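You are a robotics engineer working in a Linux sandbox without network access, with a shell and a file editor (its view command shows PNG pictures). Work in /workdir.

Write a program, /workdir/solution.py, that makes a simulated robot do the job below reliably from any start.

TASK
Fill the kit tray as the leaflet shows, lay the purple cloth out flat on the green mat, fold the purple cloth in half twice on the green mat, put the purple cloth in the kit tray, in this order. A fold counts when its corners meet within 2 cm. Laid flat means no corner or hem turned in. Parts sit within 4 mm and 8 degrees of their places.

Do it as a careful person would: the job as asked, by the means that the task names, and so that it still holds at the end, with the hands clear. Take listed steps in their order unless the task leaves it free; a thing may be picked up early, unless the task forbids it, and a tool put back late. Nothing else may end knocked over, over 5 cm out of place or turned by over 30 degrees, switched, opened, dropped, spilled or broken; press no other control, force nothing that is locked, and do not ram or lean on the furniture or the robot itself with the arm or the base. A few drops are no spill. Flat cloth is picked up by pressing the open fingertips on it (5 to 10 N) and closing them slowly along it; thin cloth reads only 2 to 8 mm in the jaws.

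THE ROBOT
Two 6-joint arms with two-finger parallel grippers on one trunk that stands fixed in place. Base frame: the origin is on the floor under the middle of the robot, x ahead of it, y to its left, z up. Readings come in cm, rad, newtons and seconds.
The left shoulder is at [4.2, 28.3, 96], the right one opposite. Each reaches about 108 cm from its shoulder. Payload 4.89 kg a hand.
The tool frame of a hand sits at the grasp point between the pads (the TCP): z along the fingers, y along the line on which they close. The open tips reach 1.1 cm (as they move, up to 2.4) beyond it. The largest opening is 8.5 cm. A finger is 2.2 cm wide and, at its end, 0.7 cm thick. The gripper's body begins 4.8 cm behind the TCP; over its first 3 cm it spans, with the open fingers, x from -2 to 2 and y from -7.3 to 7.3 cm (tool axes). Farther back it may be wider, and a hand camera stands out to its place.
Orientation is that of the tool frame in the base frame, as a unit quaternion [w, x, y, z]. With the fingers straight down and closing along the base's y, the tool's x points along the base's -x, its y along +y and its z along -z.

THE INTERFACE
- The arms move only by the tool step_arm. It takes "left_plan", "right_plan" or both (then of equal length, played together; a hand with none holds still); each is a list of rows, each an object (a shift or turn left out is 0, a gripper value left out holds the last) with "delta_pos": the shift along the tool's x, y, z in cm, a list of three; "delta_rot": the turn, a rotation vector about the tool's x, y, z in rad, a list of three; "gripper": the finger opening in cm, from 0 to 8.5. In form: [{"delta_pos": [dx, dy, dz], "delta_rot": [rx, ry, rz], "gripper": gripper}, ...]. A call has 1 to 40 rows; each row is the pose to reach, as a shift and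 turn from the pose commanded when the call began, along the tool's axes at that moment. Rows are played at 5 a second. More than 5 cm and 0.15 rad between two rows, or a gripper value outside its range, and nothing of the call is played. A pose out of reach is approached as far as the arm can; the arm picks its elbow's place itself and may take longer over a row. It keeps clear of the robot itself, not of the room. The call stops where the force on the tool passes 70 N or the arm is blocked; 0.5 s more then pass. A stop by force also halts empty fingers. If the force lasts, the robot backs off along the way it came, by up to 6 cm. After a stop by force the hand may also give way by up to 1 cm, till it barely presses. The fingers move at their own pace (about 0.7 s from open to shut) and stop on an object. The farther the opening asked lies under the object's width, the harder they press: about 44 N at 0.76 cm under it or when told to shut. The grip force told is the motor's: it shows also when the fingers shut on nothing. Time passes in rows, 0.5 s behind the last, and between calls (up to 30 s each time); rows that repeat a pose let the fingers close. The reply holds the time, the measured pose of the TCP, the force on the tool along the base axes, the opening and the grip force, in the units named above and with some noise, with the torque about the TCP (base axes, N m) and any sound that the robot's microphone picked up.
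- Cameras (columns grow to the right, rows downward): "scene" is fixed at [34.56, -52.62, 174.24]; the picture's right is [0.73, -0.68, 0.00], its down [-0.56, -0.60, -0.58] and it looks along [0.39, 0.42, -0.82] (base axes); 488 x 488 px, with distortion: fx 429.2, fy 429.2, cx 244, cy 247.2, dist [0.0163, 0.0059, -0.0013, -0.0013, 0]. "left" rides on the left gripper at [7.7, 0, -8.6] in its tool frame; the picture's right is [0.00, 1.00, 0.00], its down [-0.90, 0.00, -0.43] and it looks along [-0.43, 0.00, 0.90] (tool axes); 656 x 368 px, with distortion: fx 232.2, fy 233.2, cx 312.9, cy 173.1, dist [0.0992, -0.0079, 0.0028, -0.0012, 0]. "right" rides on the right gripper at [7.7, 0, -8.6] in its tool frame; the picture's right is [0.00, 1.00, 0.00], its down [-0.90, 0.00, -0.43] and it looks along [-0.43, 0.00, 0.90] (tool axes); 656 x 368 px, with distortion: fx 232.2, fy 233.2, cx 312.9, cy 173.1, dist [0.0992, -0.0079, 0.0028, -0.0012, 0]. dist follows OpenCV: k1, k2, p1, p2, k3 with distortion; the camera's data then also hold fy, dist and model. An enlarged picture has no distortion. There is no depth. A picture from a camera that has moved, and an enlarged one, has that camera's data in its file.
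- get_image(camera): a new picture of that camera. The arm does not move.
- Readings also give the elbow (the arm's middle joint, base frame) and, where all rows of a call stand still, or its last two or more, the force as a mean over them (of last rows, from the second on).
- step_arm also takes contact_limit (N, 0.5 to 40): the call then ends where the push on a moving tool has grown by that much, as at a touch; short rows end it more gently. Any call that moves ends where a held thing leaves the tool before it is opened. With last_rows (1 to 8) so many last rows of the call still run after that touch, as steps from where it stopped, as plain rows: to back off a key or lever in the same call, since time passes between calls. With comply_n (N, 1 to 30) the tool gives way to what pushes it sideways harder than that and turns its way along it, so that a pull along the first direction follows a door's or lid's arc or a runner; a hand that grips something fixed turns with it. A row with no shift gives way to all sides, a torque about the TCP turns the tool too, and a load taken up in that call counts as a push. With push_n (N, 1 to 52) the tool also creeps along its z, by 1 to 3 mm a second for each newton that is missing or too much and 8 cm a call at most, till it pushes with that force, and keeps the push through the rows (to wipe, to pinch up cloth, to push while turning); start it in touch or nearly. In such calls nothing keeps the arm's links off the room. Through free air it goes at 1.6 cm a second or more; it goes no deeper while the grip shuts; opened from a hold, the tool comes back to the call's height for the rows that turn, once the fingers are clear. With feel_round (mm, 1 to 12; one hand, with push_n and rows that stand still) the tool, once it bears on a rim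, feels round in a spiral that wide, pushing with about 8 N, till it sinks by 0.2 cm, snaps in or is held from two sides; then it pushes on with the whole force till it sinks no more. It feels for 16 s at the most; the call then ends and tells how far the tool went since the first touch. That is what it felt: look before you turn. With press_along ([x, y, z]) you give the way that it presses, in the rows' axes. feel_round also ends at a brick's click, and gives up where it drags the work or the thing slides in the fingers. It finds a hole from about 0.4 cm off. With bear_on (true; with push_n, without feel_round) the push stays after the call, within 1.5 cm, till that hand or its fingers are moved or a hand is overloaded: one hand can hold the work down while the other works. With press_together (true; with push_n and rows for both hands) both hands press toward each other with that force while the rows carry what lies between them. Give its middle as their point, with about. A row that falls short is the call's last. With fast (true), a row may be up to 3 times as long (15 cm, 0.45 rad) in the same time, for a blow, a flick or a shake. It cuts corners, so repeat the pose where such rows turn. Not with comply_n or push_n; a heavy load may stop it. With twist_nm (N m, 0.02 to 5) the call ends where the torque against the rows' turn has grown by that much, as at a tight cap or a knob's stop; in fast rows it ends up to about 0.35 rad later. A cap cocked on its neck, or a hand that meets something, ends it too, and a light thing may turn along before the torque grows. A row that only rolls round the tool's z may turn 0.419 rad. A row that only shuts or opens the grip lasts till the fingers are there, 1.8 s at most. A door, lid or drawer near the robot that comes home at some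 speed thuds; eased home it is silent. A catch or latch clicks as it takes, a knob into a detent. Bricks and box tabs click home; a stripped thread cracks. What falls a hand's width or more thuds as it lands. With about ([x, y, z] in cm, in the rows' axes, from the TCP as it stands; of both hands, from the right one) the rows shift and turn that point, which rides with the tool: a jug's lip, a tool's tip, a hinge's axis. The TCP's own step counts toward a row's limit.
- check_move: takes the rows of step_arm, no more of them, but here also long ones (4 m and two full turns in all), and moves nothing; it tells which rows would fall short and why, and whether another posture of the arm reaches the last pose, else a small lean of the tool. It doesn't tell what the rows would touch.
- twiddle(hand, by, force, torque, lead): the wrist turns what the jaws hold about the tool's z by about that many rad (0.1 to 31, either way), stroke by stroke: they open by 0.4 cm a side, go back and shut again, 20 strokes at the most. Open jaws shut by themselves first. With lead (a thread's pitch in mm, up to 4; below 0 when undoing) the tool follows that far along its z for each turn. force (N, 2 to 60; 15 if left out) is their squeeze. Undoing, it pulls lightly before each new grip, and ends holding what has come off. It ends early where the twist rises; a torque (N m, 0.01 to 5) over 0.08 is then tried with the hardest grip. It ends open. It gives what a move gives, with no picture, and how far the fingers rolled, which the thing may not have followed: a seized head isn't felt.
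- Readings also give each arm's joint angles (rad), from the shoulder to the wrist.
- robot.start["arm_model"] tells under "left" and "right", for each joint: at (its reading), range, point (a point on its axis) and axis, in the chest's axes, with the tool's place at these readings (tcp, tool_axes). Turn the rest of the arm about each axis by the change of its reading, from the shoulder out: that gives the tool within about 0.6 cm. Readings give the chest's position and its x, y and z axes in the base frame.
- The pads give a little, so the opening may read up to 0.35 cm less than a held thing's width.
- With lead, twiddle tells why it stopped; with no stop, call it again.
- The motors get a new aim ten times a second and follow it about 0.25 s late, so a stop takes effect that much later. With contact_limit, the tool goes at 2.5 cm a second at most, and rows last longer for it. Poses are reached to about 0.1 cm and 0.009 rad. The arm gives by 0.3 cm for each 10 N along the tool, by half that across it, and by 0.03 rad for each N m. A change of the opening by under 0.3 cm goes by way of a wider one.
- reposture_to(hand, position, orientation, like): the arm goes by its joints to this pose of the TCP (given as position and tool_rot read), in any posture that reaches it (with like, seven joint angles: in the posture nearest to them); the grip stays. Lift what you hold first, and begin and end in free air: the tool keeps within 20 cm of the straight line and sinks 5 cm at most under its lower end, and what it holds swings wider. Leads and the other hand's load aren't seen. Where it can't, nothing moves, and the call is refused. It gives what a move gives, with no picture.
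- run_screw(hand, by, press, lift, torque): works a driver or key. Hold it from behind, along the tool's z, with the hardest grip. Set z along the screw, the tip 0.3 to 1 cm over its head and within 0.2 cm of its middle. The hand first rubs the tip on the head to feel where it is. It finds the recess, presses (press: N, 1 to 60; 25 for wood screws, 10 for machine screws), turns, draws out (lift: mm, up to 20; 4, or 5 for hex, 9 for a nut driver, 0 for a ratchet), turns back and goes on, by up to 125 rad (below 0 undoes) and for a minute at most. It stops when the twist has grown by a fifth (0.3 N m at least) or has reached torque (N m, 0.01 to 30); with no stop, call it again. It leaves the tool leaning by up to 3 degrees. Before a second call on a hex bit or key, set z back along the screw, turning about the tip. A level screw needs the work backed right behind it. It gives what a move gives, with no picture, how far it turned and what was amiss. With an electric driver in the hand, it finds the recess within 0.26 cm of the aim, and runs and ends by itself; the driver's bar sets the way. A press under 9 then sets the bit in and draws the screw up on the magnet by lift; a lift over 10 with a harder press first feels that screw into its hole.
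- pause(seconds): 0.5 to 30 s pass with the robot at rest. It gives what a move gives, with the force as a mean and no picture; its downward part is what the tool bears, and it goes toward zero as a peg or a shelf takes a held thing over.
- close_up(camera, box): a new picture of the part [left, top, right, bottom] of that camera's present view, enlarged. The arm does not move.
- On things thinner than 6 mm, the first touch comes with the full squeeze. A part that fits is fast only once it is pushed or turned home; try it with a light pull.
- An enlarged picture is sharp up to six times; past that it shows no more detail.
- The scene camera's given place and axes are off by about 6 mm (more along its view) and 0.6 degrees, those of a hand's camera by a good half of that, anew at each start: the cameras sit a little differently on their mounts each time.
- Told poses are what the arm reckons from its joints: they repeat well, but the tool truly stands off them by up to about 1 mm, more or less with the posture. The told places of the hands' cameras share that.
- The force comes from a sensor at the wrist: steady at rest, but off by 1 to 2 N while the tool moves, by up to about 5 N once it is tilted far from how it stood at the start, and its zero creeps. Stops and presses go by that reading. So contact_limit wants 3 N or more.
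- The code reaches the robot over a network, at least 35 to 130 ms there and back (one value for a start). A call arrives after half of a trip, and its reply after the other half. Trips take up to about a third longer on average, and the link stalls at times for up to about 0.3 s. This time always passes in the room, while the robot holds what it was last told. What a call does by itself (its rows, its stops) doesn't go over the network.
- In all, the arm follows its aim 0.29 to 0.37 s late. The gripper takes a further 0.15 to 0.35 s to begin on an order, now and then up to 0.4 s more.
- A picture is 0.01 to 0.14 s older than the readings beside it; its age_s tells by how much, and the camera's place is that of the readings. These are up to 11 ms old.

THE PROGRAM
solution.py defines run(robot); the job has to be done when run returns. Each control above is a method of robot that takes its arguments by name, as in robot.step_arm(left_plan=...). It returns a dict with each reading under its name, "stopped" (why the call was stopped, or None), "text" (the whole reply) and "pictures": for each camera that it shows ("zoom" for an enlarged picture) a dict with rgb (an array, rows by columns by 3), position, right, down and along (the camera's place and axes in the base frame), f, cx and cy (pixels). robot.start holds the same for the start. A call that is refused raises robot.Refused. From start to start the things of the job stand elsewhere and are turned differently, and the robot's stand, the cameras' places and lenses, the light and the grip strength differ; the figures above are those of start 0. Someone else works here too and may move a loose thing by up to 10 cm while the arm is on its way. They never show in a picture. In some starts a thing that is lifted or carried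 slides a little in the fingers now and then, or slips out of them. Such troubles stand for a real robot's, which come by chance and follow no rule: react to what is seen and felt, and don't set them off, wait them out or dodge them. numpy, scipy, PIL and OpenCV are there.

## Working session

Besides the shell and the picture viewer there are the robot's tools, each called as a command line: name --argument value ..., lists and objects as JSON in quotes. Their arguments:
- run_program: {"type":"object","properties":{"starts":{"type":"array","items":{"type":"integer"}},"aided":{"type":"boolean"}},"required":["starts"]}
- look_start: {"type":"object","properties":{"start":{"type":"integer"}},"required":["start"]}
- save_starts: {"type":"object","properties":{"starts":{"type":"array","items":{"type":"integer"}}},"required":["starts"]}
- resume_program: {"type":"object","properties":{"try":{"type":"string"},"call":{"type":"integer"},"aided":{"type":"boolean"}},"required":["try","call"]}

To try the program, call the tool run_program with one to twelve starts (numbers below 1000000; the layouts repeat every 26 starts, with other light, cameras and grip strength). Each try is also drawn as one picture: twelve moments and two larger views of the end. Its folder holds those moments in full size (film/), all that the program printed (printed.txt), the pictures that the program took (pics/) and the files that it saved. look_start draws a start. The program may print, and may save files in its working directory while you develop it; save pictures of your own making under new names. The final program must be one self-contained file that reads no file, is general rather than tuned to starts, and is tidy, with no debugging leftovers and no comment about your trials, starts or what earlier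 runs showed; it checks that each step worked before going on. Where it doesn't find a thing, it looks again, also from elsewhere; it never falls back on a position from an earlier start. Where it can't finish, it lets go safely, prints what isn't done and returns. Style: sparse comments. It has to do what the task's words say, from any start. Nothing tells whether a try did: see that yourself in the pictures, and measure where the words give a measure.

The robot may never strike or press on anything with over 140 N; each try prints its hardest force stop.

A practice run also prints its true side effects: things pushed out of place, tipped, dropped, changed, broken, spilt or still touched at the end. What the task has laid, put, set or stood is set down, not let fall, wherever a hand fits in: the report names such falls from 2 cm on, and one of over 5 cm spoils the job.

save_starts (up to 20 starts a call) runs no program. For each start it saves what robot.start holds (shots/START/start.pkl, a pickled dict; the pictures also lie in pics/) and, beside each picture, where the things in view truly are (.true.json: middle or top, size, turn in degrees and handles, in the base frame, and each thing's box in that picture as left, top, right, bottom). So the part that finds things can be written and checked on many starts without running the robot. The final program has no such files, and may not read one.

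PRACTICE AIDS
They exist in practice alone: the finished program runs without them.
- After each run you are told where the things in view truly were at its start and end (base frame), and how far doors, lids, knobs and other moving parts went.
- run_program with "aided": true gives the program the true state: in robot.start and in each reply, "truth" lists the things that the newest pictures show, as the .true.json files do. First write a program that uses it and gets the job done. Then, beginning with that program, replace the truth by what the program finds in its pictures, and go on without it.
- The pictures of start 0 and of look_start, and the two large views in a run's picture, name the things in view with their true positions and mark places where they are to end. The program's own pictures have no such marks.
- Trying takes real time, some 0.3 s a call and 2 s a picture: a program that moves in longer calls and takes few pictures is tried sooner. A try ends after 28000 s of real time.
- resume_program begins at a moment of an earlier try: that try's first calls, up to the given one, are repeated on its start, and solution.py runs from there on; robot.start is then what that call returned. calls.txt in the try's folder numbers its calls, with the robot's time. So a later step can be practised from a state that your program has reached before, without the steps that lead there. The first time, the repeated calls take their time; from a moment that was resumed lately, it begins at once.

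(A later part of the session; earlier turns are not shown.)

```bash
cd /workdir; cat src/cloth_see.py; cat src/cloth_act.py
```

```text
def purple_mask(rgb):
    r, g, b = np.moveaxis(smooth(rgb) + 4, -1, 0)
    mask = cv2.morphologyEx(((b > 1.19 * g) & (r > g) & (b - g > 8)).astype(np.uint8), cv2.MORPH_OPEN, np.ones((3, 3), np.uint8))
    return cv2.morphologyEx(mask, cv2.MORPH_CLOSE, np.ones((3, 3), np.uint8))


class Outline:
    """The cloth's outline on the table, counter-clockwise, with its salient points."""

    def __init__(self, points):
        if cv2.contourArea(points.astype(np.float32), oriented=True) < 0:
            points = points[::-1]
        run = np.concatenate([[0], np.cumsum(np.linalg.norm(np.diff(points, axis=0, append=points[:1]), axis=1))])
        even = np.arange(0, run[-1], 0.1)
        self.points = np.column_stack([np.interp(even, run[:-1], points[:, k], period=run[-1]) for k in (0, 1)])
        contour = self.points.astype(np.float32)
        moments = cv2.moments(contour)
        self.area = moments["m00"]
        self.centre = np.array([moments["m10"], moments["m01"]]) / self.area
        self.tips = self.find_tips()

    def find_tips(self):
        def sides(span):
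            back, ahead = np.roll(self.points, span, 0) - self.points, np.roll(self.points, -span, 0) - self.points
            return np.arctan2(ahead[:, 1], ahead[:, 0]), np.arctan2(back[:, 1], back[:, 0])

        def opening(span):
            ahead, back = sides(span)
            return (back - ahead) % (2 * np.pi)

        wide, close = opening(40), opening(12)
        sharp = 0.6 * wide + 0.4 * close
        tips = []
        for i in np.flatnonzero((sharp == minimum_filter1d(sharp, 71, mode="wrap")) & (sharp < 2.65)):
            tips.append(SimpleNamespace(index=i, point=self.points[i], angle=wide[i], close=close[i], inward=heading(sides(40)[0][i] + wide[i] / 2)[:2]))
        return tips

    def between(self, first, second):
        """How far the outline from one tip to the next lies outside their chord, point by point."""
        part = np.roll(self.points, -first.index, 0)[:(second.index - first.index) % len(self.points)]
        along = unit(second.point - first.point)
        return (part - first.point) @ np.array([along[1], -along[0]])

    def straight_run(self, tip, way):
        """A place shortly before the end of the straight side that leaves a tip, or None if it is short."""
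        order = (tip.index + way * np.arange(min(320, len(self.points) // 2))) % len(self.points)
        part, count = self.points[order], 30
        for count in range(30, len(part), 5):
            along = unit(part[count] - part[10])
            if np.abs((part[10:count] - part[10]) @ np.array([along[1], -along[0]])).max() > 0.8:
                break
        if count < 160:
            return None
        along = way * unit(part[count - 25] - part[count - 60])
        return SimpleNamespace(index=order[count - 35], point=part[count - 35], inward=np.array([-along[1], along[0]]))

    def inside(self, point):
        return cv2.pointPolygonTest(self.points.astype(np.float32), (float(point[0]), float(point[1])), True)

    def quad(self):
        """Corners of the four straight sides that fit best, and the outline's largest step off them."""
        corners = cv2.boxPoints(cv2.minAreaRect(self.points.astype(np.float32))).astype(float)
        if cv2.contourArea(corners.astype(np.float32), oriented=True) < 0:
            corners = corners[::-1]
        for _ in range(3):
            along = np.array([unit(v) for v in np.roll(corners, -1, 0) - corners])
            off = np.abs(np.einsum("nkj,kj->nk", self.points[:, None] - corners, along[:, ::-1] * [1, -1]))
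            lines = []
            for k in range(4):
                near = self.points[off.argmin(1) == k]
                if len(near) < 20:
                    return corners, np.inf
                lines.append(cv2.fitLine(near.astype(np.float32), cv2.DIST_HUBER, 0.2, 0.01, 0.01).ravel().astype(float))
            for k in range(4):
                a, b = lines[k - 1], lines[k]
                steps = np.linalg.lstsq(np.column_stack([a[:2], -b[:2]]), b[2:] - a[2:], rcond=None)[0]
                corners[k] = a[2:] + steps[0] * a[:2]
        return corners, off.min(1).max()

    def flaws(self):
        """For each corner of the quad, how far the outline near it strays from the straight sides."""
        corners = self.quad()[0]
        across = np.array([unit(v) for v in np.roll(corners, -1, 0) - corners])[:, ::-1] * [1, -1]
        off = np.abs(np.einsum("nkj,kj->nk", self.points[:, None] - corners, across)).min(1)
        apart = np.linalg.norm(self.points[:, None] - corners, axis=-1)
        return np.array([max(off[apart.argmin(1) == k].max(initial=0), 0.7 * apart[:, k].min()) for k in range(4)])


def cloth_outline(camera, level):
    mask = purple_mask(camera.rgb)
    contours = cv2.findContours(mask, cv2.RETR_EXTERNAL, cv2.CHAIN_APPROX_NONE)[0]
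    if not contours:
        return None
    pixels = max(contours, key=cv2.contourArea)[:, 0].astype(float)
    if len(pixels) < 60:
        return None
    outline = Outline(camera.on_level(gaussian_filter1d(pixels, 1.2, axis=0, mode="wrap"), level)[:, :2])
    outline.whole = bool(np.all(pixels > 1) and np.all(pixels < np.array(mask.shape[::-1]) - 2))
    return outline if outline.area > 30 else None


SIDE, SLIDE_INSET = 29.5, 6.0


def tip_goal(tip, rot, grip=None):
    return tip - tip_offset(rot), rot, grip


def bell(excess, width):
    return np.exp(-(max(excess, 0) / width) ** 2)


def side_middle(outline, angle):
    """The middle of the side that faces a heading."""
    corners = outline.quad()[0]
    middles = (corners + np.roll(corners, 1, 0)) / 2
    return middles[np.argmax((middles - corners.mean(0)) @ heading(angle)[:2])]


class ClothHands:
    """Looking at the cloth, pinching it up, carrying it and letting it go."""

    def __init__(self, kit):
        self.kit, self.body, self.mat, self.level, self.edge = kit, kit.body, kit.mat.foot[:2], kit.level + MAT_SIZE[2], kit.edge
        self.where = self.mat + [0, 25]
        self.random = np.random.default_rng(0)

    def tip(self, hand):
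        return self.body.p(hand) + tip_offset(self.body.r(hand))

    def yaw(self, hand):
        return pose_angles(self.body.r(hand))[0]

    def carried(self, hand, tip, yaw):
        reach = self.body.reach[hand]
        rot = reach.leaning(tip, yaw, ahead=TIP, spare=1.0)
        return tip_goal(tip, down_pose(yaw, 0.95, reach.bearing(tip)) if rot is None else rot)

    def clearance(self, goals):
        return gap(*[self.body.reach[hand].spheres(*goals[hand][:2]) for hand in HANDS])

    def withdraw(self):
        body = self.body
        low = [hand for hand in HANDS if self.tip(hand)[2] < self.level + 13]
        if low:
            body.move({hand: [self.carried(hand, at(self.tip(hand) - 4 * body.r(hand)[:, 2], self.level + 14), self.yaw(hand))[:1] + (None, None)] for hand in low}, speed=24)
        body.go("right", REST["right"], down_pose(), speed=24)

    def look(self, name="look"):
        body = self.body
        self.withdraw()
        outline = None
        for y in (None, None, -5, 45, 20):
            spot = np.array([self.mat[0] - 12, np.clip(self.where[1] if outline or y is None else y, -5, 45), self.level + 42])
            while not body.reach["left"].allows(spot, down_pose()):
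                spot[0] -= 1
            body.go("left", spot, down_pose(), 8.5, speed=24)
            outline = cloth_outline(body.picture("left"), self.level + 0.1)
            if outline is not None:
                self.where = outline.centre
                if abs(np.clip(self.where[1], -5, 45) - spot[1]) < 12:
                    break
        if outline is None:
            raise Stuck("the purple cloth was not found")
        return self.look_closely("left", outline, name)

    def look_closely(self, hand, outline, name):
        body = self.body
        camera = body.close_up(hand, np.column_stack([outline.points, np.full(len(outline.points), self.level)]), 14)
        outline = cloth_outline(camera, self.level + 0.1) or outline
        t = self.truth = truth(body, 'purple cloth')  #DBG
        self.picture = camera, outline, np.array([self.mat[0] - 2, outline.centre[1]])  #DBG
        q, off = outline.quad()  #DBG
        say(body, name, t['own_corners'], t['lies_open'], t['top_z'], 'area', round(outline.area), 'off', round(off, 2), 'sides', np.round(np.linalg.norm(q - np.roll(q, 1, 0), axis=1), 2).tolist(), 'flaws', np.round(outline.flaws(), 2).tolist(), hands=[])  #DBG
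        return outline

    def note(self, name, marks=()):  #DBG
        save(name, draw_outline(*self.picture, marks=marks, own=self.truth['own_corners'], half=25))  #DBG

    def pinch_poses(self, hand, point, ridge, offs=(0, 15, -15, 30, -30, 45, -45, 60, -60), splays=(0.0,)):
        """(cost, orientation) of the ways to pinch up a ridge that runs along a heading."""
        reach, tip, found = self.body.reach[hand], at(point, self.level), []
        for off in np.radians(offs):
            for yaw in (wrap(ridge + off), wrap(ridge + off + np.pi)):
                if abs(yaw) > 2.3:
                    continue
                ahead = yaw if np.cos(yaw - reach.bearing(tip)) > 0 else yaw + np.pi
                for splay in splays:
                    rot = reach.leaning(tip + 5 * UP, yaw, ahead + np.pi * (splay < 0), least=abs(splay), most=0.8, ahead=TIP, spare=1.0)
                    if rot is not None and reach.allows(tip - tip_offset(rot), rot) and self.kit.room(placed(hand_shape(4.5), tip - tip_offset(rot), rot)) > 0.3:
                        found.append((abs(off) + 1.5 * np.arccos(-rot[2, 2]), rot))
        return found

    def press(self, hands, force):
        body = self.body
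        for hand in hands:
            free = body.force(hand)
            for _ in range(4):
                body.step(**{hand + "_plan": [{}] * 3}, push_n=force)
                if (free - body.force(hand)) @ body.r(hand)[:, 2] > 0.55 * force:
                    break

    def come_down(self, grips, opening, height=0.6):
        """Bring the fingertips over their points; False if the way is barred."""
        goals = {hand: [tip_goal(at(point, self.level + z), rot, opening) for z in (10, 4)] for hand, (point, rot) in grips.items()}
        for hand in grips:
            if np.linalg.norm(self.tip(hand)[:2] - grips[hand][0]) < 4 and self.tip(hand)[2] < self.level + 10:
                goals[hand][0] = goals[hand][1]
        return not (self.body.move(goals, speed=24)
                    or self.body.move({hand: [tip_goal(at(point, self.level + height), rot)] for hand, (point, rot) in grips.items()}, speed=12))

    def pinch(self, grips, opening=4.0):
        """Pinch the cloth up at (point, orientation) for each hand; gives the hands that hold it."""
        body = self.body
        if not self.come_down(grips, opening):
            say(body, 'barred')  #DBG
            return []
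        self.press(grips, 6)
        log('   torque', [(np.round(body.r(hand).T @ body.state[hand + '_torque'], 3).tolist(), np.round(body.r(hand).T @ body.force(hand), 1).tolist()) for hand in grips])  #DBG
        rows = [{"gripper": float(width), "delta_pos": [0.03 * (i % 2), 0, 0]} for i, width in enumerate(np.linspace(opening, 0, 13)[1:])]
        if body.step(**{hand + "_plan": rows + [{}] * 3 for hand in grips}, push_n=6):
            body.step(**{hand + "_plan": [{"gripper": 0.0}] for hand in grips})
        body.move({hand: [(body.p(hand) + 2 * UP, None, 0.0)] for hand in grips}, speed=6)
        say(body, 'pinched', [np.round(np.degrees([pose_angles(r)[0], np.arccos(-r[2, 2])])).tolist() for _, r in grips.values()], hands=grips)  #DBG
        return self.holding(grips)

    def holding(self, hands=HANDS):
        return [hand for hand in hands if 0.08 < self.body.opening(hand) < 2.0]

    def pinch_firmly(self, grips, inwards, opening=4.0):
        """Pinch, and where a hand stays empty try again a little farther in."""
        held = self.pinch(grips, opening)
        for deeper in (0.6, 1.5):
            if len(held) < len(grips) and not self.body.state["stopped"]:
                held += self.pinch({hand: (point + deeper * inwards[hand], rot) for hand, (point, rot) in grips.items() if hand not in held}, opening)
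        return held

    def carry(self, goals, **options):
        stopped = self.body.move(goals, **options)
        if stopped:  #DBG
            say(self.body, 'carry')  #DBG
        if len(self.holding(goals)) < len(goals) or (stopped and "contact_limit" not in options):
            raise Slipped

    def let_go(self, hands, opening=4.5):
        body = self.body
        if hands:
            body.step(**{hand + "_plan": [{"gripper": opening}] for hand in hands})
            body.move({hand: [(body.p(hand) - 5 * body.r(hand)[:, 2], None, None)] for hand in hands}, speed=12)

    def draw_out(self, hand):
        """Hang the cloth from one hand and draw it out along the table."""
        side, x, lane = OUTWARD[hand], self.mat[0] - 3, self.mat[1] - (0 if hand == "left" else -6)
        yaw = np.clip(self.yaw(hand), -1.0, 1.0)
        start = self.tip(hand)
        path = [self.carried(hand, at(start, max(start[2], self.level + (20 if start[1] > self.mat[1] - 22 else 40))), self.yaw(hand))]
        path += [self.carried(hand, np.array([x, lane + side * y, self.level + z]), yaw) for y, z in ((-14, 44), (-15, 40), (-5, 32), (12, 12), (27, 1.5))]
        self.carry({hand: path}, speed=20)
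        self.let_go([hand])
        self.where = np.array([x, lane + side * 10])

    def set_down(self):
        """After a mishap, put whatever still hangs from the hands back on the table."""
        body, held = self.body, self.holding()
        say(body, 'set down', held)  #DBG
        if len(held) == 2:
            middle = (self.tip("left") + self.tip("right")) / 2
            body.move({hand: [(body.p(hand) + at(self.mat - [5, 0], z) - middle, None, None) for z in (max(middle[2], self.level + 5), self.level + 3)] for hand in held}, speed=15)
            return self.let_go(held)
        for hand in set(HANDS) - set(held):
            body.move({hand: [(body.p(hand) + 6 * UP, None, 4.5), (REST[hand], down_pose(), None)]}, speed=24)
        for hand in held:
            try:
                self.draw_out(hand)
            except Slipped:
                body.go(hand, *self.carried(hand, at(self.mat - [5, 0], self.level + 3), 0.0))
                self.let_go([hand])


class Spreader(ClothHands):
    """Opens the cloth out: whatever trails when it is drawn over the table is one of its corners."""

    def __init__(self, kit):
        super().__init__(kit)
        self.trail, self.released, self.failed = None, [], []
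        self.best, self.stale, self.slides, self.rubs = 0.0, 0, 0, []

    def corner_chance(self, tip, outline):
        shape = bell(tip.angle - 1.70, 0.3) * bell(tip.close - 2.0, 0.4) * bell(1.4 - tip.angle, 0.4)
        if self.trail is None:
            return 0.6 * shape
        depths = outline.points @ self.trail
< truncated 122 characters >)) / np.ptp(depths) - 0.4) / 0.2, 0, 1)
        return 0.55 * shape + 0.45 * trailing

    def doubt(self, point):
        return 0.6 * sum(np.linalg.norm(point - failed) < 4 for failed in self.failed)

    def usable_tips(self, outline):
        tips = [tip for tip in outline.tips if tip.point[0] > self.edge + 1.0 and (tip.point + 2.8 * tip.inward)[0] > self.edge + 2.5]
        for tip in tips:
            tip.chance, tip.grip = self.corner_chance(tip, outline), tip.point + 2.8 * tip.inward
        return tips

    def pairs(self, outline):
        """(worth, first, second) for the places, in counter-clockwise order, that may share a hem."""
        tips, found = self.usable_tips(outline), []
        couples = [(first, second) for first in tips for second in tips if first is not second]
        for tip in tips:
            for way in (1, -1):
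                end = outline.straight_run(tip, way) if tip.chance > 0.4 else None
                if end is not None and end.point[0] > self.edge + 3:
                    end.chance, end.grip = 0.0, end.point + 2.0 * end.inward
                    couples.append((tip, end)[::way])
        for first, second in couples:
            length, off = np.linalg.norm(second.point - first.point), outline.between(first, second)
            if length < 12 or off.max() > 4:
                continue
            straight, share = bell(np.abs(off).max() - 0.5, 1.2), min(length / SIDE, 1.0)
            worth = first.chance * second.chance * (1.7 * (1 - straight) + 3.0 * straight * bell(abs(length - SIDE + 0.2) - 1.2, 1.5))
            worth += max(first.chance, second.chance) * (0.4 + 0.9 * straight * share) + 0.4 * share
            worth -= 0.25 * max(length - SIDE - 2, 0) + 0.12 * off.max() + self.doubt(first.grip) + self.doubt(second.grip)
            if len(self.released) == 2 and all(min(np.linalg.norm(tip.grip - point) for point in self.released) < 7 for tip in (first, second)):
                worth -= 1.2
            found.append((worth + self.random.normal(0, 0.05), first, second))
        return sorted(found, key=lambda pair: -pair[0])

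    def plan_pair(self, first, second):
        """The cheapest way to take two places with the two hands, or None."""
        best = None
        for tips, way in (((second, first), 1), ((first, second), -1)):
            swing = wrap(np.pi / 2 - angle_of(tips[0].grip - tips[1].grip))
            if abs(swing) > 1.9:
                continue
            options = []
            for hand, tip in zip(HANDS, tips):
                poses = self.pinch_poses(hand, tip.grip, angle_of(tip.inward), splays=(0.0, 0.4, -0.4, 0.7))
                poses = [(cost + 0.5 * max(abs(pose_angles(rot)[0] + swing) - 0.8, 0), rot) for cost, rot in poses]
                options.append(sorted(poses, key=lambda pose: pose[0])[:14])
            half = np.linalg.norm(tips[0].grip - tips[1].grip) / 2
            for cost, rots in sorted(((a[0] + b[0], (a[1], b[1])) for a in options[0] for b in options[1]), key=lambda both: both[0]):
                grips = {hand: (tip.grip, rot) for hand, tip, rot in zip(HANDS, tips, rots)}
                yaws = np.clip([pose_angles(rot)[0] + swing for rot in rots], -2.0, 2.0)
                hanging = {hand: goals[0] for hand, goals in self.pair_path([(at(self.mat - [10, 0], self.level + 30), np.pi / 2, half, yaws)]).items()}
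                if self.clearance({hand: tip_goal(at(point, self.level), rot) for hand, (point, rot) in grips.items()}) > 1.5 and self.clearance(hanging) > 0.5:
                    cost += 0.4 * abs(swing) + 0.3 * (way < 0)
                    if best is None or cost < best.cost:
                        square = [wrap(-OUTWARD[hand] * np.pi * (2 + way) / 4 - angle_of(tip.inward) - swing) for hand, tip in zip(HANDS, tips)]
                        best = SimpleNamespace(cost=cost, grips=grips, way=way, yaws=yaws, square_yaws=np.clip(yaws + np.clip(square, -1.2, 1.2), -2.0, 2.0),
                                               inwards={hand: tip.inward for hand, tip in zip(HANDS, tips)})
                    break
        return best

    def pair_path(self, stations):
        """Both hands' goals for stations of (middle, heading to the left hand, half span, yaws)."""
        return {hand: [self.carried(hand, middle + OUTWARD[hand] * half * heading(angle), yaws[k]) for middle, angle, half, yaws in stations] for k, hand in enumerate(HANDS)}

    def pair_now(self):
        left, right = self.tip("left"), self.tip("right")
        return (left + right) / 2, np.pi / 2 + wrap(angle_of(left - right) - np.pi / 2), np.linalg.norm(left - right) / 2, np.array([self.yaw(hand) for hand in HANDS])

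    def shake_out(self, outline):
        choices = []
        for tip in self.usable_tips(outline):
            worth = 3 * tip.chance + np.linalg.norm(tip.point - outline.centre) / 10 - 2 * self.doubt(tip.grip) + self.random.normal(0, 0.1)
            for hand in HANDS:
                choices += [(0.4 * cost + 0.2 * abs(pose_angles(rot)[0]) + 0.5 * (hand == "right") - worth, hand, tip, rot)
                            for cost, rot in self.pinch_poses(hand, tip.grip, angle_of(tip.inward))]
        for point in [] if choices else 0.6 * outline.points[::20] + 0.4 * outline.centre:
            tip = SimpleNamespace(grip=point, inward=unit(outline.centre - point))
            if point[0] > self.edge + 2 and outline.inside(point) > 0:
                choices += [(cost + 2 * self.doubt(point) - 0.2 * outline.inside(point), hand, tip, rot) for hand in HANDS for cost, rot in self.pinch_poses(hand, point, 0.0, (0, 45, 90, -45))]
        if not choices:
            raise Stuck("the purple cloth is out of reach")
        _, hand, tip, rot = min(choices, key=lambda choice: choice[0])
        self.note('one', [tip.grip])  #DBG
        if hand == "right":
            self.body.go("left", REST["left"], down_pose(), speed=24)
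        if not self.pinch_firmly({hand: (tip.grip, rot)}, {hand: tip.inward}):
            self.failed.append(tip.grip)
            return self.let_go([hand])
        self.draw_out(hand)
        self.trail, self.released, self.failed = np.array([0.0, -OUTWARD[hand]]), [], []

    def spread(self, plan):
        """Lift the cloth by two places, draw it taut between them and pull it over the table."""
        body = self.body
        held = self.pinch_firmly(plan.grips, plan.inwards)
        if len(held) < 2:
            self.failed += [point for hand, (point, _) in plan.grips.items() if hand not in held]
            return self.let_go(HANDS)
        middle, angle, half, yaws = self.pair_now()
        half -= 0.3
        low, hang = middle + 5 * UP, at(self.mat - [10, 0], self.level + 32)
        goals = self.pair_path([(low + t * (hang - low), angle + t * (np.pi / 2 - angle), half, yaws + t * (plan.yaws - yaws)) for t in (0.33, 0.67, 1.0)])
        self.carry({hand: [(body.p(hand) + 5 * UP, None, None)] + goals[hand] for hand in HANDS}, speed=18)
        self.carry({hand: [(body.p(hand) + OUTWARD[hand] * (20 - half) * heading(np.pi / 2), None, None)] for hand in HANDS}, speed=2.5, contact_limit=4)
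        half = self.pair_now()[2] - 0.4
        whole = 22.5 < 2 * half < 27
        yaws = plan.square_yaws if whole else plan.yaws
        say(body, 'taut', round(half * 2, 1), truth(body, 'purple cloth')['own_corners'], hands=[])  #DBG

        def draw(path):
            self.carry(self.pair_path([(np.array([x, self.mat[1], self.level + z]), np.pi / 2, half, yaws) for x, z in path]), speed=15)

        edge = self.edge
        if plan.way > 0:
            end = edge + 17 if whole else next((x for x in np.arange(edge + 34, edge + 17, -1) if self.both_reach(x, half, yaws)), edge + 17)
            draw([(edge - 4.5, 31), (edge - 4.5, 20), (edge + 4.5, 9), (edge + 12.5, 4), (end, 3)])
        else:
            far = next((x for x in np.arange(edge + 34, edge + 22, -1) if self.both_reach(x, half, yaws, 30, 0.95)), edge + 22)
            if whole:
                draw([(far, 31), (far - 1, 28), (far - 7, 24.5), (edge + 5, 3)])
            else:
                draw([(far - 6, 40), (far, 36), (far - 3, 29), (far - 9, 24.5), (far - 19, 15), (edge - 5, 4), (edge, 7), (edge + 8, 3)])
        say(body, 'laid', plan.way, whole)  #DBG
        self.trail, self.released, self.failed = np.array([-plan.way, 0.0]), [self.tip(hand)[:2] for hand in HANDS], []
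        self.let_go(HANDS, 5.0)
        self.where = self.mat

    def both_reach(self, x, half, yaws, height=3, most=0.65):
        return all(self.body.reach[hand].leaning(np.array([x, self.mat[1] + OUTWARD[hand] * half, self.level + height]), yaw, most=most, ahead=TIP, spare=1.0) is not None
                   for hand, yaw in zip(HANDS, yaws))

    def slide(self, start, ahead, end, new_ahead, opening=8.0):
        """Pull the cloth along the table under the pressed tips of one open hand, turning a heading into another."""
        body, options = self.body, []
        for hand in HANDS:
            for turned in (0, np.pi):
                yaws, reach = wrap(ahead + turned) + np.array([0, wrap(new_ahead - ahead)]), body.reach[hand]
                back = np.pi * (np.cos(yaws[1] - reach.bearing(end)) < 0)
                for lean in np.arange(0, 0.9, 0.03):
                    rots = [down_pose(yaw, lean, yaw + back) for yaw in yaws]
                    if all(reach.allows(at(point, self.level + z) - tip_offset(rot), rot, 1.0) for point, rot in zip((start, end), rots) for z in (0, 4)):
                        options.append((lean + 0.1 * abs(yaws[1]) + 0.05 * (hand == "right"), hand, rots))
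                        break
        if not options:
            return
        _, hand, rots = min(options, key=lambda option: option[0])
        if hand == "right":
            body.go("left", REST["left"], down_pose(), speed=24)
        if self.come_down({hand: (start, rots[0])}, opening, 0.3):
            self.press([hand], 8)
            body.go(hand, body.p(hand) + at(end - start, 0) + tip_offset(rots[0]) - tip_offset(rots[1]), rots[1], speed=5, push_n=8)
            say(body, 'slid', np.round(end - start), round(np.degrees(np.arccos(-rots[0][2, 2]))), hands=[hand])  #DBG
            body.go(hand, body.p(hand) - 4 * body.r(hand)[:, 2], speed=10)
        self.released = [point + end - start for point in self.released]
        self.where = self.mat

    def centre_on_mat(self, first, second):
        """Slide the cloth by the hem between two corners, given counter-clockwise, to its place on the mat."""
        outward = angle_of(second - first) - np.pi / 2
        square, start = outward - wrap(outward, np.pi / 2), (first + second) / 2 - SLIDE_INSET * heading(outward)[:2]
        self.note('slide', [start])  #DBG
        self.slide(start, outward, self.mat - [0.5, 0] + (SIDE / 2 - SLIDE_INSET) * heading(square)[:2], square)

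    def pull_in(self, outline):
        """If the cloth hangs over the table's edge and its far side is no use, slide it on."""
        if outline.points[:, 0].min() > self.edge + 0.7:
            return False
        corners = [outline.points[np.argmax(outline.points @ [1, side])] for side in (-1, 1)]
        width, depth = np.linalg.norm(corners[0] - corners[1]), np.mean(corners, 0)[0] - self.edge
        square = abs(width - SIDE) < 1.5 and outline.area > 0.93 * width * min(depth, SIDE) and outline.quad()[1] < 2.5
        if width < 16 or depth > 31 or not (square or self.trail is None or self.trail[0] < 0):
            return False
        self.centre_on_mat(*corners)
        return True

    def on_mat(self, outline):
        return np.abs(outline.points - self.mat).max() < 17.6

    def recentre(self, outline):
        corners = outline.quad()[0]
        k = np.argmax([(corners[k - 1] + corners[k]) @ (self.mat - outline.centre) for k in range(4)])
        self.centre_on_mat(corners[k - 1], corners[k])

    def smooth_out(self, outline):
        """Draw a nearly flat cloth so that what is turned in trails and unrolls; False if that is no use."""
        corners, off = outline.quad()
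        sides = corners - np.roll(corners, 1, 0)
        lengths = np.linalg.norm(sides, axis=1)
        if outline.area < 0.78 * SIDE ** 2 or off > 3 or lengths.min() < 22 or lengths.max() > SIDE + 2:
            return False
        short = [SIDE - lengths[np.argsort(np.abs(sides[:, axis]))[2:]].min() for axis in (0, 1)]
        flaws = outline.flaws()
        if self.rubs[-1:] in (["near"], ["left"]):
            self.rubs.append("back")
            self.recentre(outline)
        elif "near" not in self.rubs or (short[0] > 1.2 and self.rubs.count("near") < 2):
            self.rubs.append("near")
            way = angle_of(side_middle(outline, np.pi) - side_middle(outline, 0))
            start = side_middle(outline, np.pi) - 7 * heading(way)[:2]
            self.slide(start, way, np.array([self.edge + 2.5, self.mat[1]]), np.pi)
        elif short[1] > 1.2 and "left" not in self.rubs:
            self.rubs.append("left")
            start = side_middle(outline, np.pi / 2) - [0, 4]
            self.slide(start, np.pi / 2, start + [0, 11], np.pi / 2)
        elif flaws.max() > 0.45 and self.rubs.count("corner") < 3:
            self.rubs.append("corner")
            corner = corners[flaws.argmax()]
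            way = angle_of(corner - outline.centre)
            start = corner - (2.2 + max(-outline.inside(corner), 0)) * heading(way)[:2]
            self.slide(start, way, start + 3.5 * heading(way)[:2], way, 1.0)
        else:
            return False
        log('   rub', self.rubs, np.round(short, 1), np.round(flaws, 1))  #DBG
        return True

    def open_further(self, outline):
        """One step toward a flat cloth."""
        if self.slides < 2 and self.pull_in(outline):
            self.slides += 1
            self.rubs += ["back"] * len(self.rubs[-1:])
            return
        self.slides = 0
        if self.smooth_out(outline):
            return
        self.best, self.stale, self.rubs = max(self.best, outline.area), 0 if outline.area > self.best + 25 else self.stale + 1, []
        choice = None
        if self.stale < 4 and (self.trail is not None or outline.area > 0.6 * SIDE ** 2):
            for worth, first, second in self.pairs(outline)[:6]:
                plan = self.plan_pair(first, second) if choice is None or worth > choice[0] else None
                log('   pair', round(worth, 2), np.round([first.chance, second.chance], 2), np.round(first.point), np.round(second.point), plan and round(plan.cost, 2))  #DBG
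                if plan is not None and worth - 0.25 * plan.cost > (0.2 if choice is None else choice[0]):
                    choice = worth - 0.25 * plan.cost, plan
        if choice is None:
            self.best, self.stale = 0.0, 0
            self.shake_out(outline)
        else:
            self.note('two' + '-+'[choice[1].way > 0], [point for point, _ in choice[1].grips.values()])  #DBG
            self.spread(choice[1])
```

```bash
cd /workdir; cat src/fold.py; cat src/t_cloth.py; cat src/dbg.py
```

```text
FOLDS = (
    SimpleNamespace(yaws=(np.pi / 2, np.pi / 2), leans=(0.0, 0.0), inset=2.2, bias=0.0, opening=4.0),
    SimpleNamespace(yaws=(-np.pi / 2, np.pi / 2), leans=(0.22, 0.22), inset=2.0, bias=0.25, opening=4.0),
)
LAY_PATH = ((-23, 18), (-20, 13), (-14, 7), (-5, 3), (0, 1.5))
EDGE_PATH = ((-2.5, 18), (-2.5, 9), (4, 5), (12, 3), (20.5, 1.2))
STOW_PATH = ((-16, 20), (-16, 15.5), (-10, 11), (-4, 4.5), (0, 1.2))


def is_folded(outline, times):
    """Whether the outline is that of the whole cloth after so many folds with its corners together."""
    corners, off = outline.quad()
    sides = np.sort(np.linalg.norm(corners - np.roll(corners, 1, 0), axis=1))
    if times == 0:
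        return outline.flaws().max() < 0.55 and outline.area > 0.965 * SIDE ** 2 and np.abs(sides - SIDE).max() < 0.9
    return off < 1.2 and np.abs(sides - SIDE / np.array([2, 2, times, times]) - 0.3).max() < 1.5


class Folder(Spreader):
    """Folds the cloth by lifting it along its middle line and laying it down double."""

    def held_at(self, hand, tip, yaw, lean):
        return tip_goal(tip, down_pose(yaw, lean)) if lean else self.carried(hand, tip, yaw)

    def ridge_pose(self, hand, point, yaw, lean=0.0):
        poses = [rot for _, rot in self.pinch_poses(hand, point, yaw, (0,), (lean,)) if abs(wrap(pose_angles(rot)[0] - yaw)) < 0.1]
        if not poses:
            raise Stuck("the purple cloth is out of reach")
        return poses[0]

    def hang_double(self, outline, fold):
        """Lift the cloth by the middles of its left and right sides; gives half the hands' span, or None if it was not pinched up."""
        body = self.body
        ends = side_middle(outline, np.pi / 2), side_middle(outline, -np.pi / 2)
        skew, grips = wrap(angle_of(ends[0] - ends[1]) - np.pi / 2), {}
        inwards = {hand: -OUTWARD[hand] * heading(np.pi / 2 + skew)[:2] for hand in HANDS}
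        for hand, end, yaw, lean in zip(HANDS, ends, fold.yaws, fold.leans):
            point = end + fold.inset * inwards[hand] - fold.bias * heading(skew)[:2]
            grips[hand] = point, down_pose(yaw + skew, lean) if lean else self.ridge_pose(hand, point, yaw + skew)
        self.note('fold', [point for point, _ in grips.values()])  #DBG
        if len(self.pinch_firmly(grips, inwards, fold.opening)) < 2:
            self.let_go(HANDS, 4.0)
            return None
        self.carry({hand: [self.held_at(hand, at(self.tip(hand), self.level + 18), yaw + skew, lean)] for hand, yaw, lean in zip(HANDS, fold.yaws, fold.leans)}, speed=12)
        self.carry({hand: [(body.p(hand) - 2 * at(inwards[hand], 0), None, None)] for hand in HANDS}, speed=1.5, contact_limit=3)
        half = self.pair_now()[2] - 0.25
        say(body, 'hanging', round(2 * half - np.linalg.norm(grips['left'][0] - grips['right'][0]), 2), truth(body, 'purple cloth')['own_corners'])  #DBG
        save('hang', zoom_at(body, 'scene', self.pair_now()[0] - 8 * UP, 18).rgb)  #DBG
        return half

    def fold_once(self, outline):
        """Fold the cloth and lay it lengthwise away from the robot, so that both hands reach its middle."""
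        half = self.hang_double(outline, FOLDS[0])
        if half is None:
            return False
        middle, angle, _, yaws = self.pair_now()
        spine = np.array([self.mat[0] - 1.5, np.clip(0, self.mat[1] - 15, self.mat[1]), self.level])
        stations = [spine + [0, -s, z] for s, z in LAY_PATH]
        stations = [(middle + t * (stations[0] - middle), (1 - t) * angle, t) for t in (0.25, 0.5, 0.75)] + [(point, 0.0, 1.0) for point in stations]
        self.carry({"left": [self.carried("left", point + half * heading(line), line) for point, line, _ in stations],
                    "right": [self.held_at("right", point - half * heading(line), line, 0.3 * t) for point, line, t in stations]}, speed=10)
        say(self.body, 'laid double')  #DBG
        self.let_go(HANDS, 4.0)
        self.body.go("right", self.body.p("right") + [-8, -4, 5])
        self.where = spine[:2] + [0, 7]
        return True

    def fold_again(self, outline):
        """Fold the cloth again; drawing it up over the table's edge keeps its hems from rolling under."""
        fold = FOLDS[1]
        half = self.hang_double(outline, fold)
        if half is None:
            return False
        y = np.clip(3, self.mat[1] - 8, self.mat[1] + 8)
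        self.carry({hand: [self.held_at(hand, np.array([self.edge + x, y + OUTWARD[hand] * half, self.level + z]), yaw, lean) for x, z in EDGE_PATH]
                    for hand, yaw, lean in zip(HANDS, fold.yaws, fold.leans)}, speed=10)
        say(self.body, 'laid double')  #DBG
        self.let_go(HANDS, 4.0)
        self.where = np.array([self.edge + 13, y])
        return True

    def stow(self, outline):
        """Take the folded cloth by its fold and lay it in the tray's large compartment; False if it was not pinched up."""
        body, reach, tray = self.body, self.body.reach["right"], self.kit.places["tray"]
        spine, inward = side_middle(outline, 0), unit(side_middle(outline, np.pi) - side_middle(outline, 0))
        yaw, point = angle_of(-inward) + np.pi / 2, spine + 1.2 * inward
        self.note('stow', [point])  #DBG
        body.go("left", REST["left"], down_pose(), speed=24)
        if not self.pinch_firmly({"right": (point, self.ridge_pose("right", point, yaw))}, {"right": 0.6 * inward}):
            self.let_go(["right"])
            return False
        self.carry({"right": [self.carried("right", at(point, self.level + 20), yaw), self.carried("right", at(point, self.level + 29), yaw)]}, speed=12)
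        say(body, 'hanging', truth(body, 'purple cloth')['own_corners'], hands=['right'])  #DBG
        save('hang', zoom_at(body, 'scene', self.tip('right') - 8 * UP, 14).rgb)  #DBG
        yaw = wrap(tray.yaw + np.pi / 2, np.pi)
        way = min((yaw - np.pi / 2, yaw + np.pi / 2), key=lambda way: not reach.allows(tray([0, COMPARTMENT, 20]) - 10 * heading(way), down_pose(yaw)))
        end = tray([0, COMPARTMENT, FLOOR]) + 6.8 * heading(way)
        self.carry({"right": [self.carried("right", end + s * heading(way) + z * UP, yaw) for s, z in ((STOW_PATH[0][0], 29), *STOW_PATH)]}, speed=10)
        say(body, 'stowed', round(np.degrees(yaw)), round(np.degrees(way)), hands=['right'])  #DBG
        self.let_go(["right"], 3.0)
        self.where = end[:2]
        return True

    def in_tray(self):
        tray = self.kit.locate("tray")
        outline = cloth_outline(self.body.picture("right"), self.level + 0.1)
        if outline is None:
            return False
        outline = self.look_closely("right", outline, 'in tray')
        self.note('tray')  #DBG
        return True  #DBG
        return is_folded(outline, 2) and np.abs((outline.points - tray([0, COMPARTMENT, 0])[:2]) @ tray.axes[:2, :2]).max() < 10.6

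    def advance(self, outline, folds):
        """Take the next step with the cloth, which has had so many folds; gives their new number, 3 once it is in the tray."""
        if is_folded(outline, 0):
            self.trail, self.released, self.failed, self.best, self.stale = None, [], [], 0.0, 0
            if self.on_mat(outline):
                self.rubs = []
                return int(self.fold_once(outline))
            self.recentre(outline)
        elif folds == 1 and is_folded(outline, 1):
            return 1 + self.fold_again(outline)
        elif folds == 2 and is_folded(outline, 2) and self.on_mat(outline):
            return 2 if not self.stow(outline) else 3 * self.in_tray()
        else:
            self.open_further(outline)
        return 0

    def finish(self):
        folds = 0
        for _ in range(60):
            try:
                folds = self.advance(self.look(), folds)
            except Slipped:
                self.set_down()
                folds, self.trail, self.released, self.failed = 0, None, [], []
            if folds == 3:
                return
            if time.time() - T0 > LIMIT and not folds:  #DBG
                break  #DBG
        raise Stuck("the purple cloth is not folded and in the tray")

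LIMIT = 2500
def run(robot):
    prepare(robot)
    b = Body(robot)
    mat, edge = survey(b)
    say(b, 'survey', np.round(mat.foot, 2), round(mat.yaw, 3), edge, round(mat.error, 2), mat.count, hands=[])
    kit = Kit(b, mat, edge)
    try:
        kit.fill()
        kit.clear_mat()
        import pickle
        pickle.dump((b.gains, b.fixes, mat.foot, mat.axes, edge, {n: (p.foot, p.axes) for n, p in kit.places.items()}, (kit.home.foot, kit.home.axes)), open('state.pkl', 'wb'))
        Folder(kit).finish()
        kit.put_tray_back()
        kit.rise()
        b.go('right', REST['right'], down_pose())
        print('done', b.state['time_s'])
    except Stuck as e:
        print('stuck', e)

import time
T0 = time.time()
LOG = open('log.txt', 'w')
def truth(b, name):
    t = b.last['truth'] if b.last and any(x['name'] == name for x in b.last['truth']) else b.state['truth']
    return [x for x in t if x['name'] == name][0]
def log(*a):
    print(*a, file=LOG, flush=True)
def say(b, *a, hands=HANDS):
    s = b.state
    log(f"[{time.time()-T0:5.0f}|{s['time_s']:5.0f}]", *a, ('| STOP ' + s['stopped'].replace('out of reach, approached as far as the arm can', 'short').replace('the force on the tool changed by as much as was asked', 'touch').replace('stopped in ', '').split('; the commanded')[0][:130]) if s['stopped'] else '', *[f"| {h[0]} p{np.round(s[h+'_position'],1).tolist()} F{s[h+'_contact_force']} o{s[h+'_opening']} g{s[h+'_grip_force']}" for h in hands])
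def zoom_at(b, cam, point, half):
    c = SCENE[0] if cam == 'scene' else b.picture(cam)
    px = c.project(point)
    rad = half * c.matrix[0, 0] / np.linalg.norm(point - c.position)
    h, w = c.rgb.shape[:2]
    x0 = np.clip(px[0] - rad, 0, max(w - 2 * rad, 0)); y0 = np.clip(px[1] - rad, 0, max(h - 2 * rad, 0))
    b.last = b.robot.close_up(camera=cam, box=[int(v) for v in (x0, y0, min(x0 + 2 * rad, w), min(y0 + 2 * rad, h))])
    return Camera(b.last['pictures']['zoom'])
def ortho(c, centre, half, step=0.1, z=74.3):
    xs = centre[0] + np.arange(half, -half, -step); ys = centre[1] + np.arange(half, -half, -step)
    P = np.stack([*np.meshgrid(xs, ys, indexing='ij'), np.full((len(xs), len(ys)), z)], -1)
    px = c.project(P).astype(np.float32)
    return np.clip(cv2.remap(c.rgb, px[..., 0], px[..., 1], cv2.INTER_LINEAR), 0, 255).astype(np.uint8)
COUNT = [0]
def save(name, rgb):
    COUNT[0] += 1
    cv2.imwrite(f'v{COUNT[0]:02d}_{name}.png', np.ascontiguousarray(np.clip(rgb[:, :, ::-1], 0, 255).astype(np.uint8)))

ARM_MODEL = {'left': {'at': [0.12741, 0.29671, 0.0, 1.6146, 1.91236, 1.57115, 0.12741], 'range': [[-2.96706, 2.96706], [-1.65806, 1.95477], [0.0, 0.0], [0.03491, 2.86234], [-1.15192, 4.76475], [-2.96706, 2.96706], [-3.05433, 3.05433]], 'point': [[6.0, 42.0, 0.0], [4.25, 28.31, 0.0], [4.25, 28.31, 0.0], [18.24, 39.73, 40.64], [54.89, 35.03, 27.55], [53.28, 22.44, 27.55], [63.21, 21.17, 17.56]], 'axis': [[0.0, 0.0, -1.0], [0.127, 0.9919, 0.0], [0.0, 0.0, 0.0], [0.127, 0.9919, 0.0], [-0.127, -0.9919, 0.0], [0.9919, -0.127, 0.001], [-0.001, -0.0002, 1.0]], 'slides': [False, False, False, False, False, False, False], 'tcp': [63.22, 21.17, 3.36], 'tool_axes': [[-1.0, 0.0, -0.001], [0.0, 1.0, 0.0002], [0.001, 0.0002, -1.0]]}, 'right': {'at': [0.15324, 0.1789, 0.0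, 1.77203, 1.95058, 1.57045, 0.15359], 'range': [[-2.96706, 2.96706], [-1.65806, 1.95477], [0.0, 0.0], [0.03491, 2.86234], [-1.15192, 4.76475], [-2.96706, 2.96706], [-3.05433, 3.05433]], 'point': [[6.0, -42.0, 0.0], [3.89, -28.36, 0.0], [3.89, -28.36, 0.0], [13.37, -40.15, 41.82], [49.34, -34.6, 27.28], [47.41, -22.05, 27.28], [57.28, -20.52, 17.28]], 'axis': [[0.0, 0.0, 1.0], [-0.1526, 0.9883, 0.0], [0.0, 0.0, 0.0], [-0.1526, 0.9883, 0.0], [0.1526, -0.9883, 0.0], [-0.9883, -0.1526, 0.0004], [-0.0004, 0.0002, -1.0]], 'slides': [False, False, False, False, False, False, False], 'tcp': [57.28, -20.52, 3.07], 'tool_axes': [[-1.0, 0.0004, 0.0004], [0.0004, 1.0, 0.0002], [-0.0004, 0.0002, -1.0]]}}
SCENE = []
def prepare(robot):
    SCENE.append(Camera((robot.start if 'scene' in robot.start.get('pictures', {}) else robot.get_image(camera='scene'))['pictures']['scene']))
    if 'arm_model' not in robot.start:
        log('no arm model', list(robot.start))
        robot.start['arm_model'] = ARM_MODEL
    if 'left_position' not in robot.start:
        robot.start.update(robot.pause(seconds=0.5))
def draw_outline(c, o, centre, marks=(), own=(), half=30):
    im = ortho(c, centre, half)
    f = lambda p: (int((centre[1] + half - p[1]) * 10), int((centre[0] + half - p[0]) * 10))
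    if o is not None:
        for p in o.points[::6]: cv2.circle(im, f(p), 0, (255, 255, 255), -1)
        for t in o.tips:
            cv2.line(im, f(t.point), f(t.point + 2 * t.inward), (255, 0, 0), 2)
            cv2.putText(im, '%d/%d' % (np.degrees(t.angle), np.degrees(t.close)), f(t.point - 2.0 * t.inward + [0, 3]), 0, 0.6, (255, 255, 255), 2)
        cv2.putText(im, 'area %d' % o.area, (5, im.shape[0] - 8), 0, 0.8, (255, 255, 255), 2)
    for p in own: cv2.circle(im, f(p), 8, (255, 255, 0), 2)
    for p in marks: cv2.circle(im, f(p), 7, (0, 255, 255), -1)
    return im

def variant():
    import os
    for k in range(100):
        try:
            os.mkdir(f'/workdir/tmp/var/{k}'); log('variant', k); return k
        except FileExistsError:
            pass


NAMES = {'tray': 'kit tray', 'block': 'foam block', 'blue': 'blue spray bottle', 'green': 'green refill bottle', 'yellow': 'yellow swab tube', 'red': 'red lens brush'}
def versus(b, name, place):
    t = [x for x in (b.last or {}).get('truth', []) if x['name'] == NAMES[name] and 'centre' in x]
    s = f"{name} at {np.round(place.foot, 2).tolist()} yaw {np.degrees(place.yaw):.1f} tilt {np.degrees(np.arccos(min(1, place.axes[2, 2]))):.1f}" + ''.join(f" {k} {getattr(place, k):.2f}" for k in ('score', 'support') if hasattr(place, k))
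    if t:
        t = t[0]
        s += f" | err {np.round(place([0, 0, t['size'][2] / 2]) - t['centre'], 2).tolist()} true tilt {t['tilt']}" + (f" yaw err {np.degrees(wrap(place.yaw - np.radians(t['yaw']))):.1f}" if name in ('tray', 'block') else '')
    return s
```

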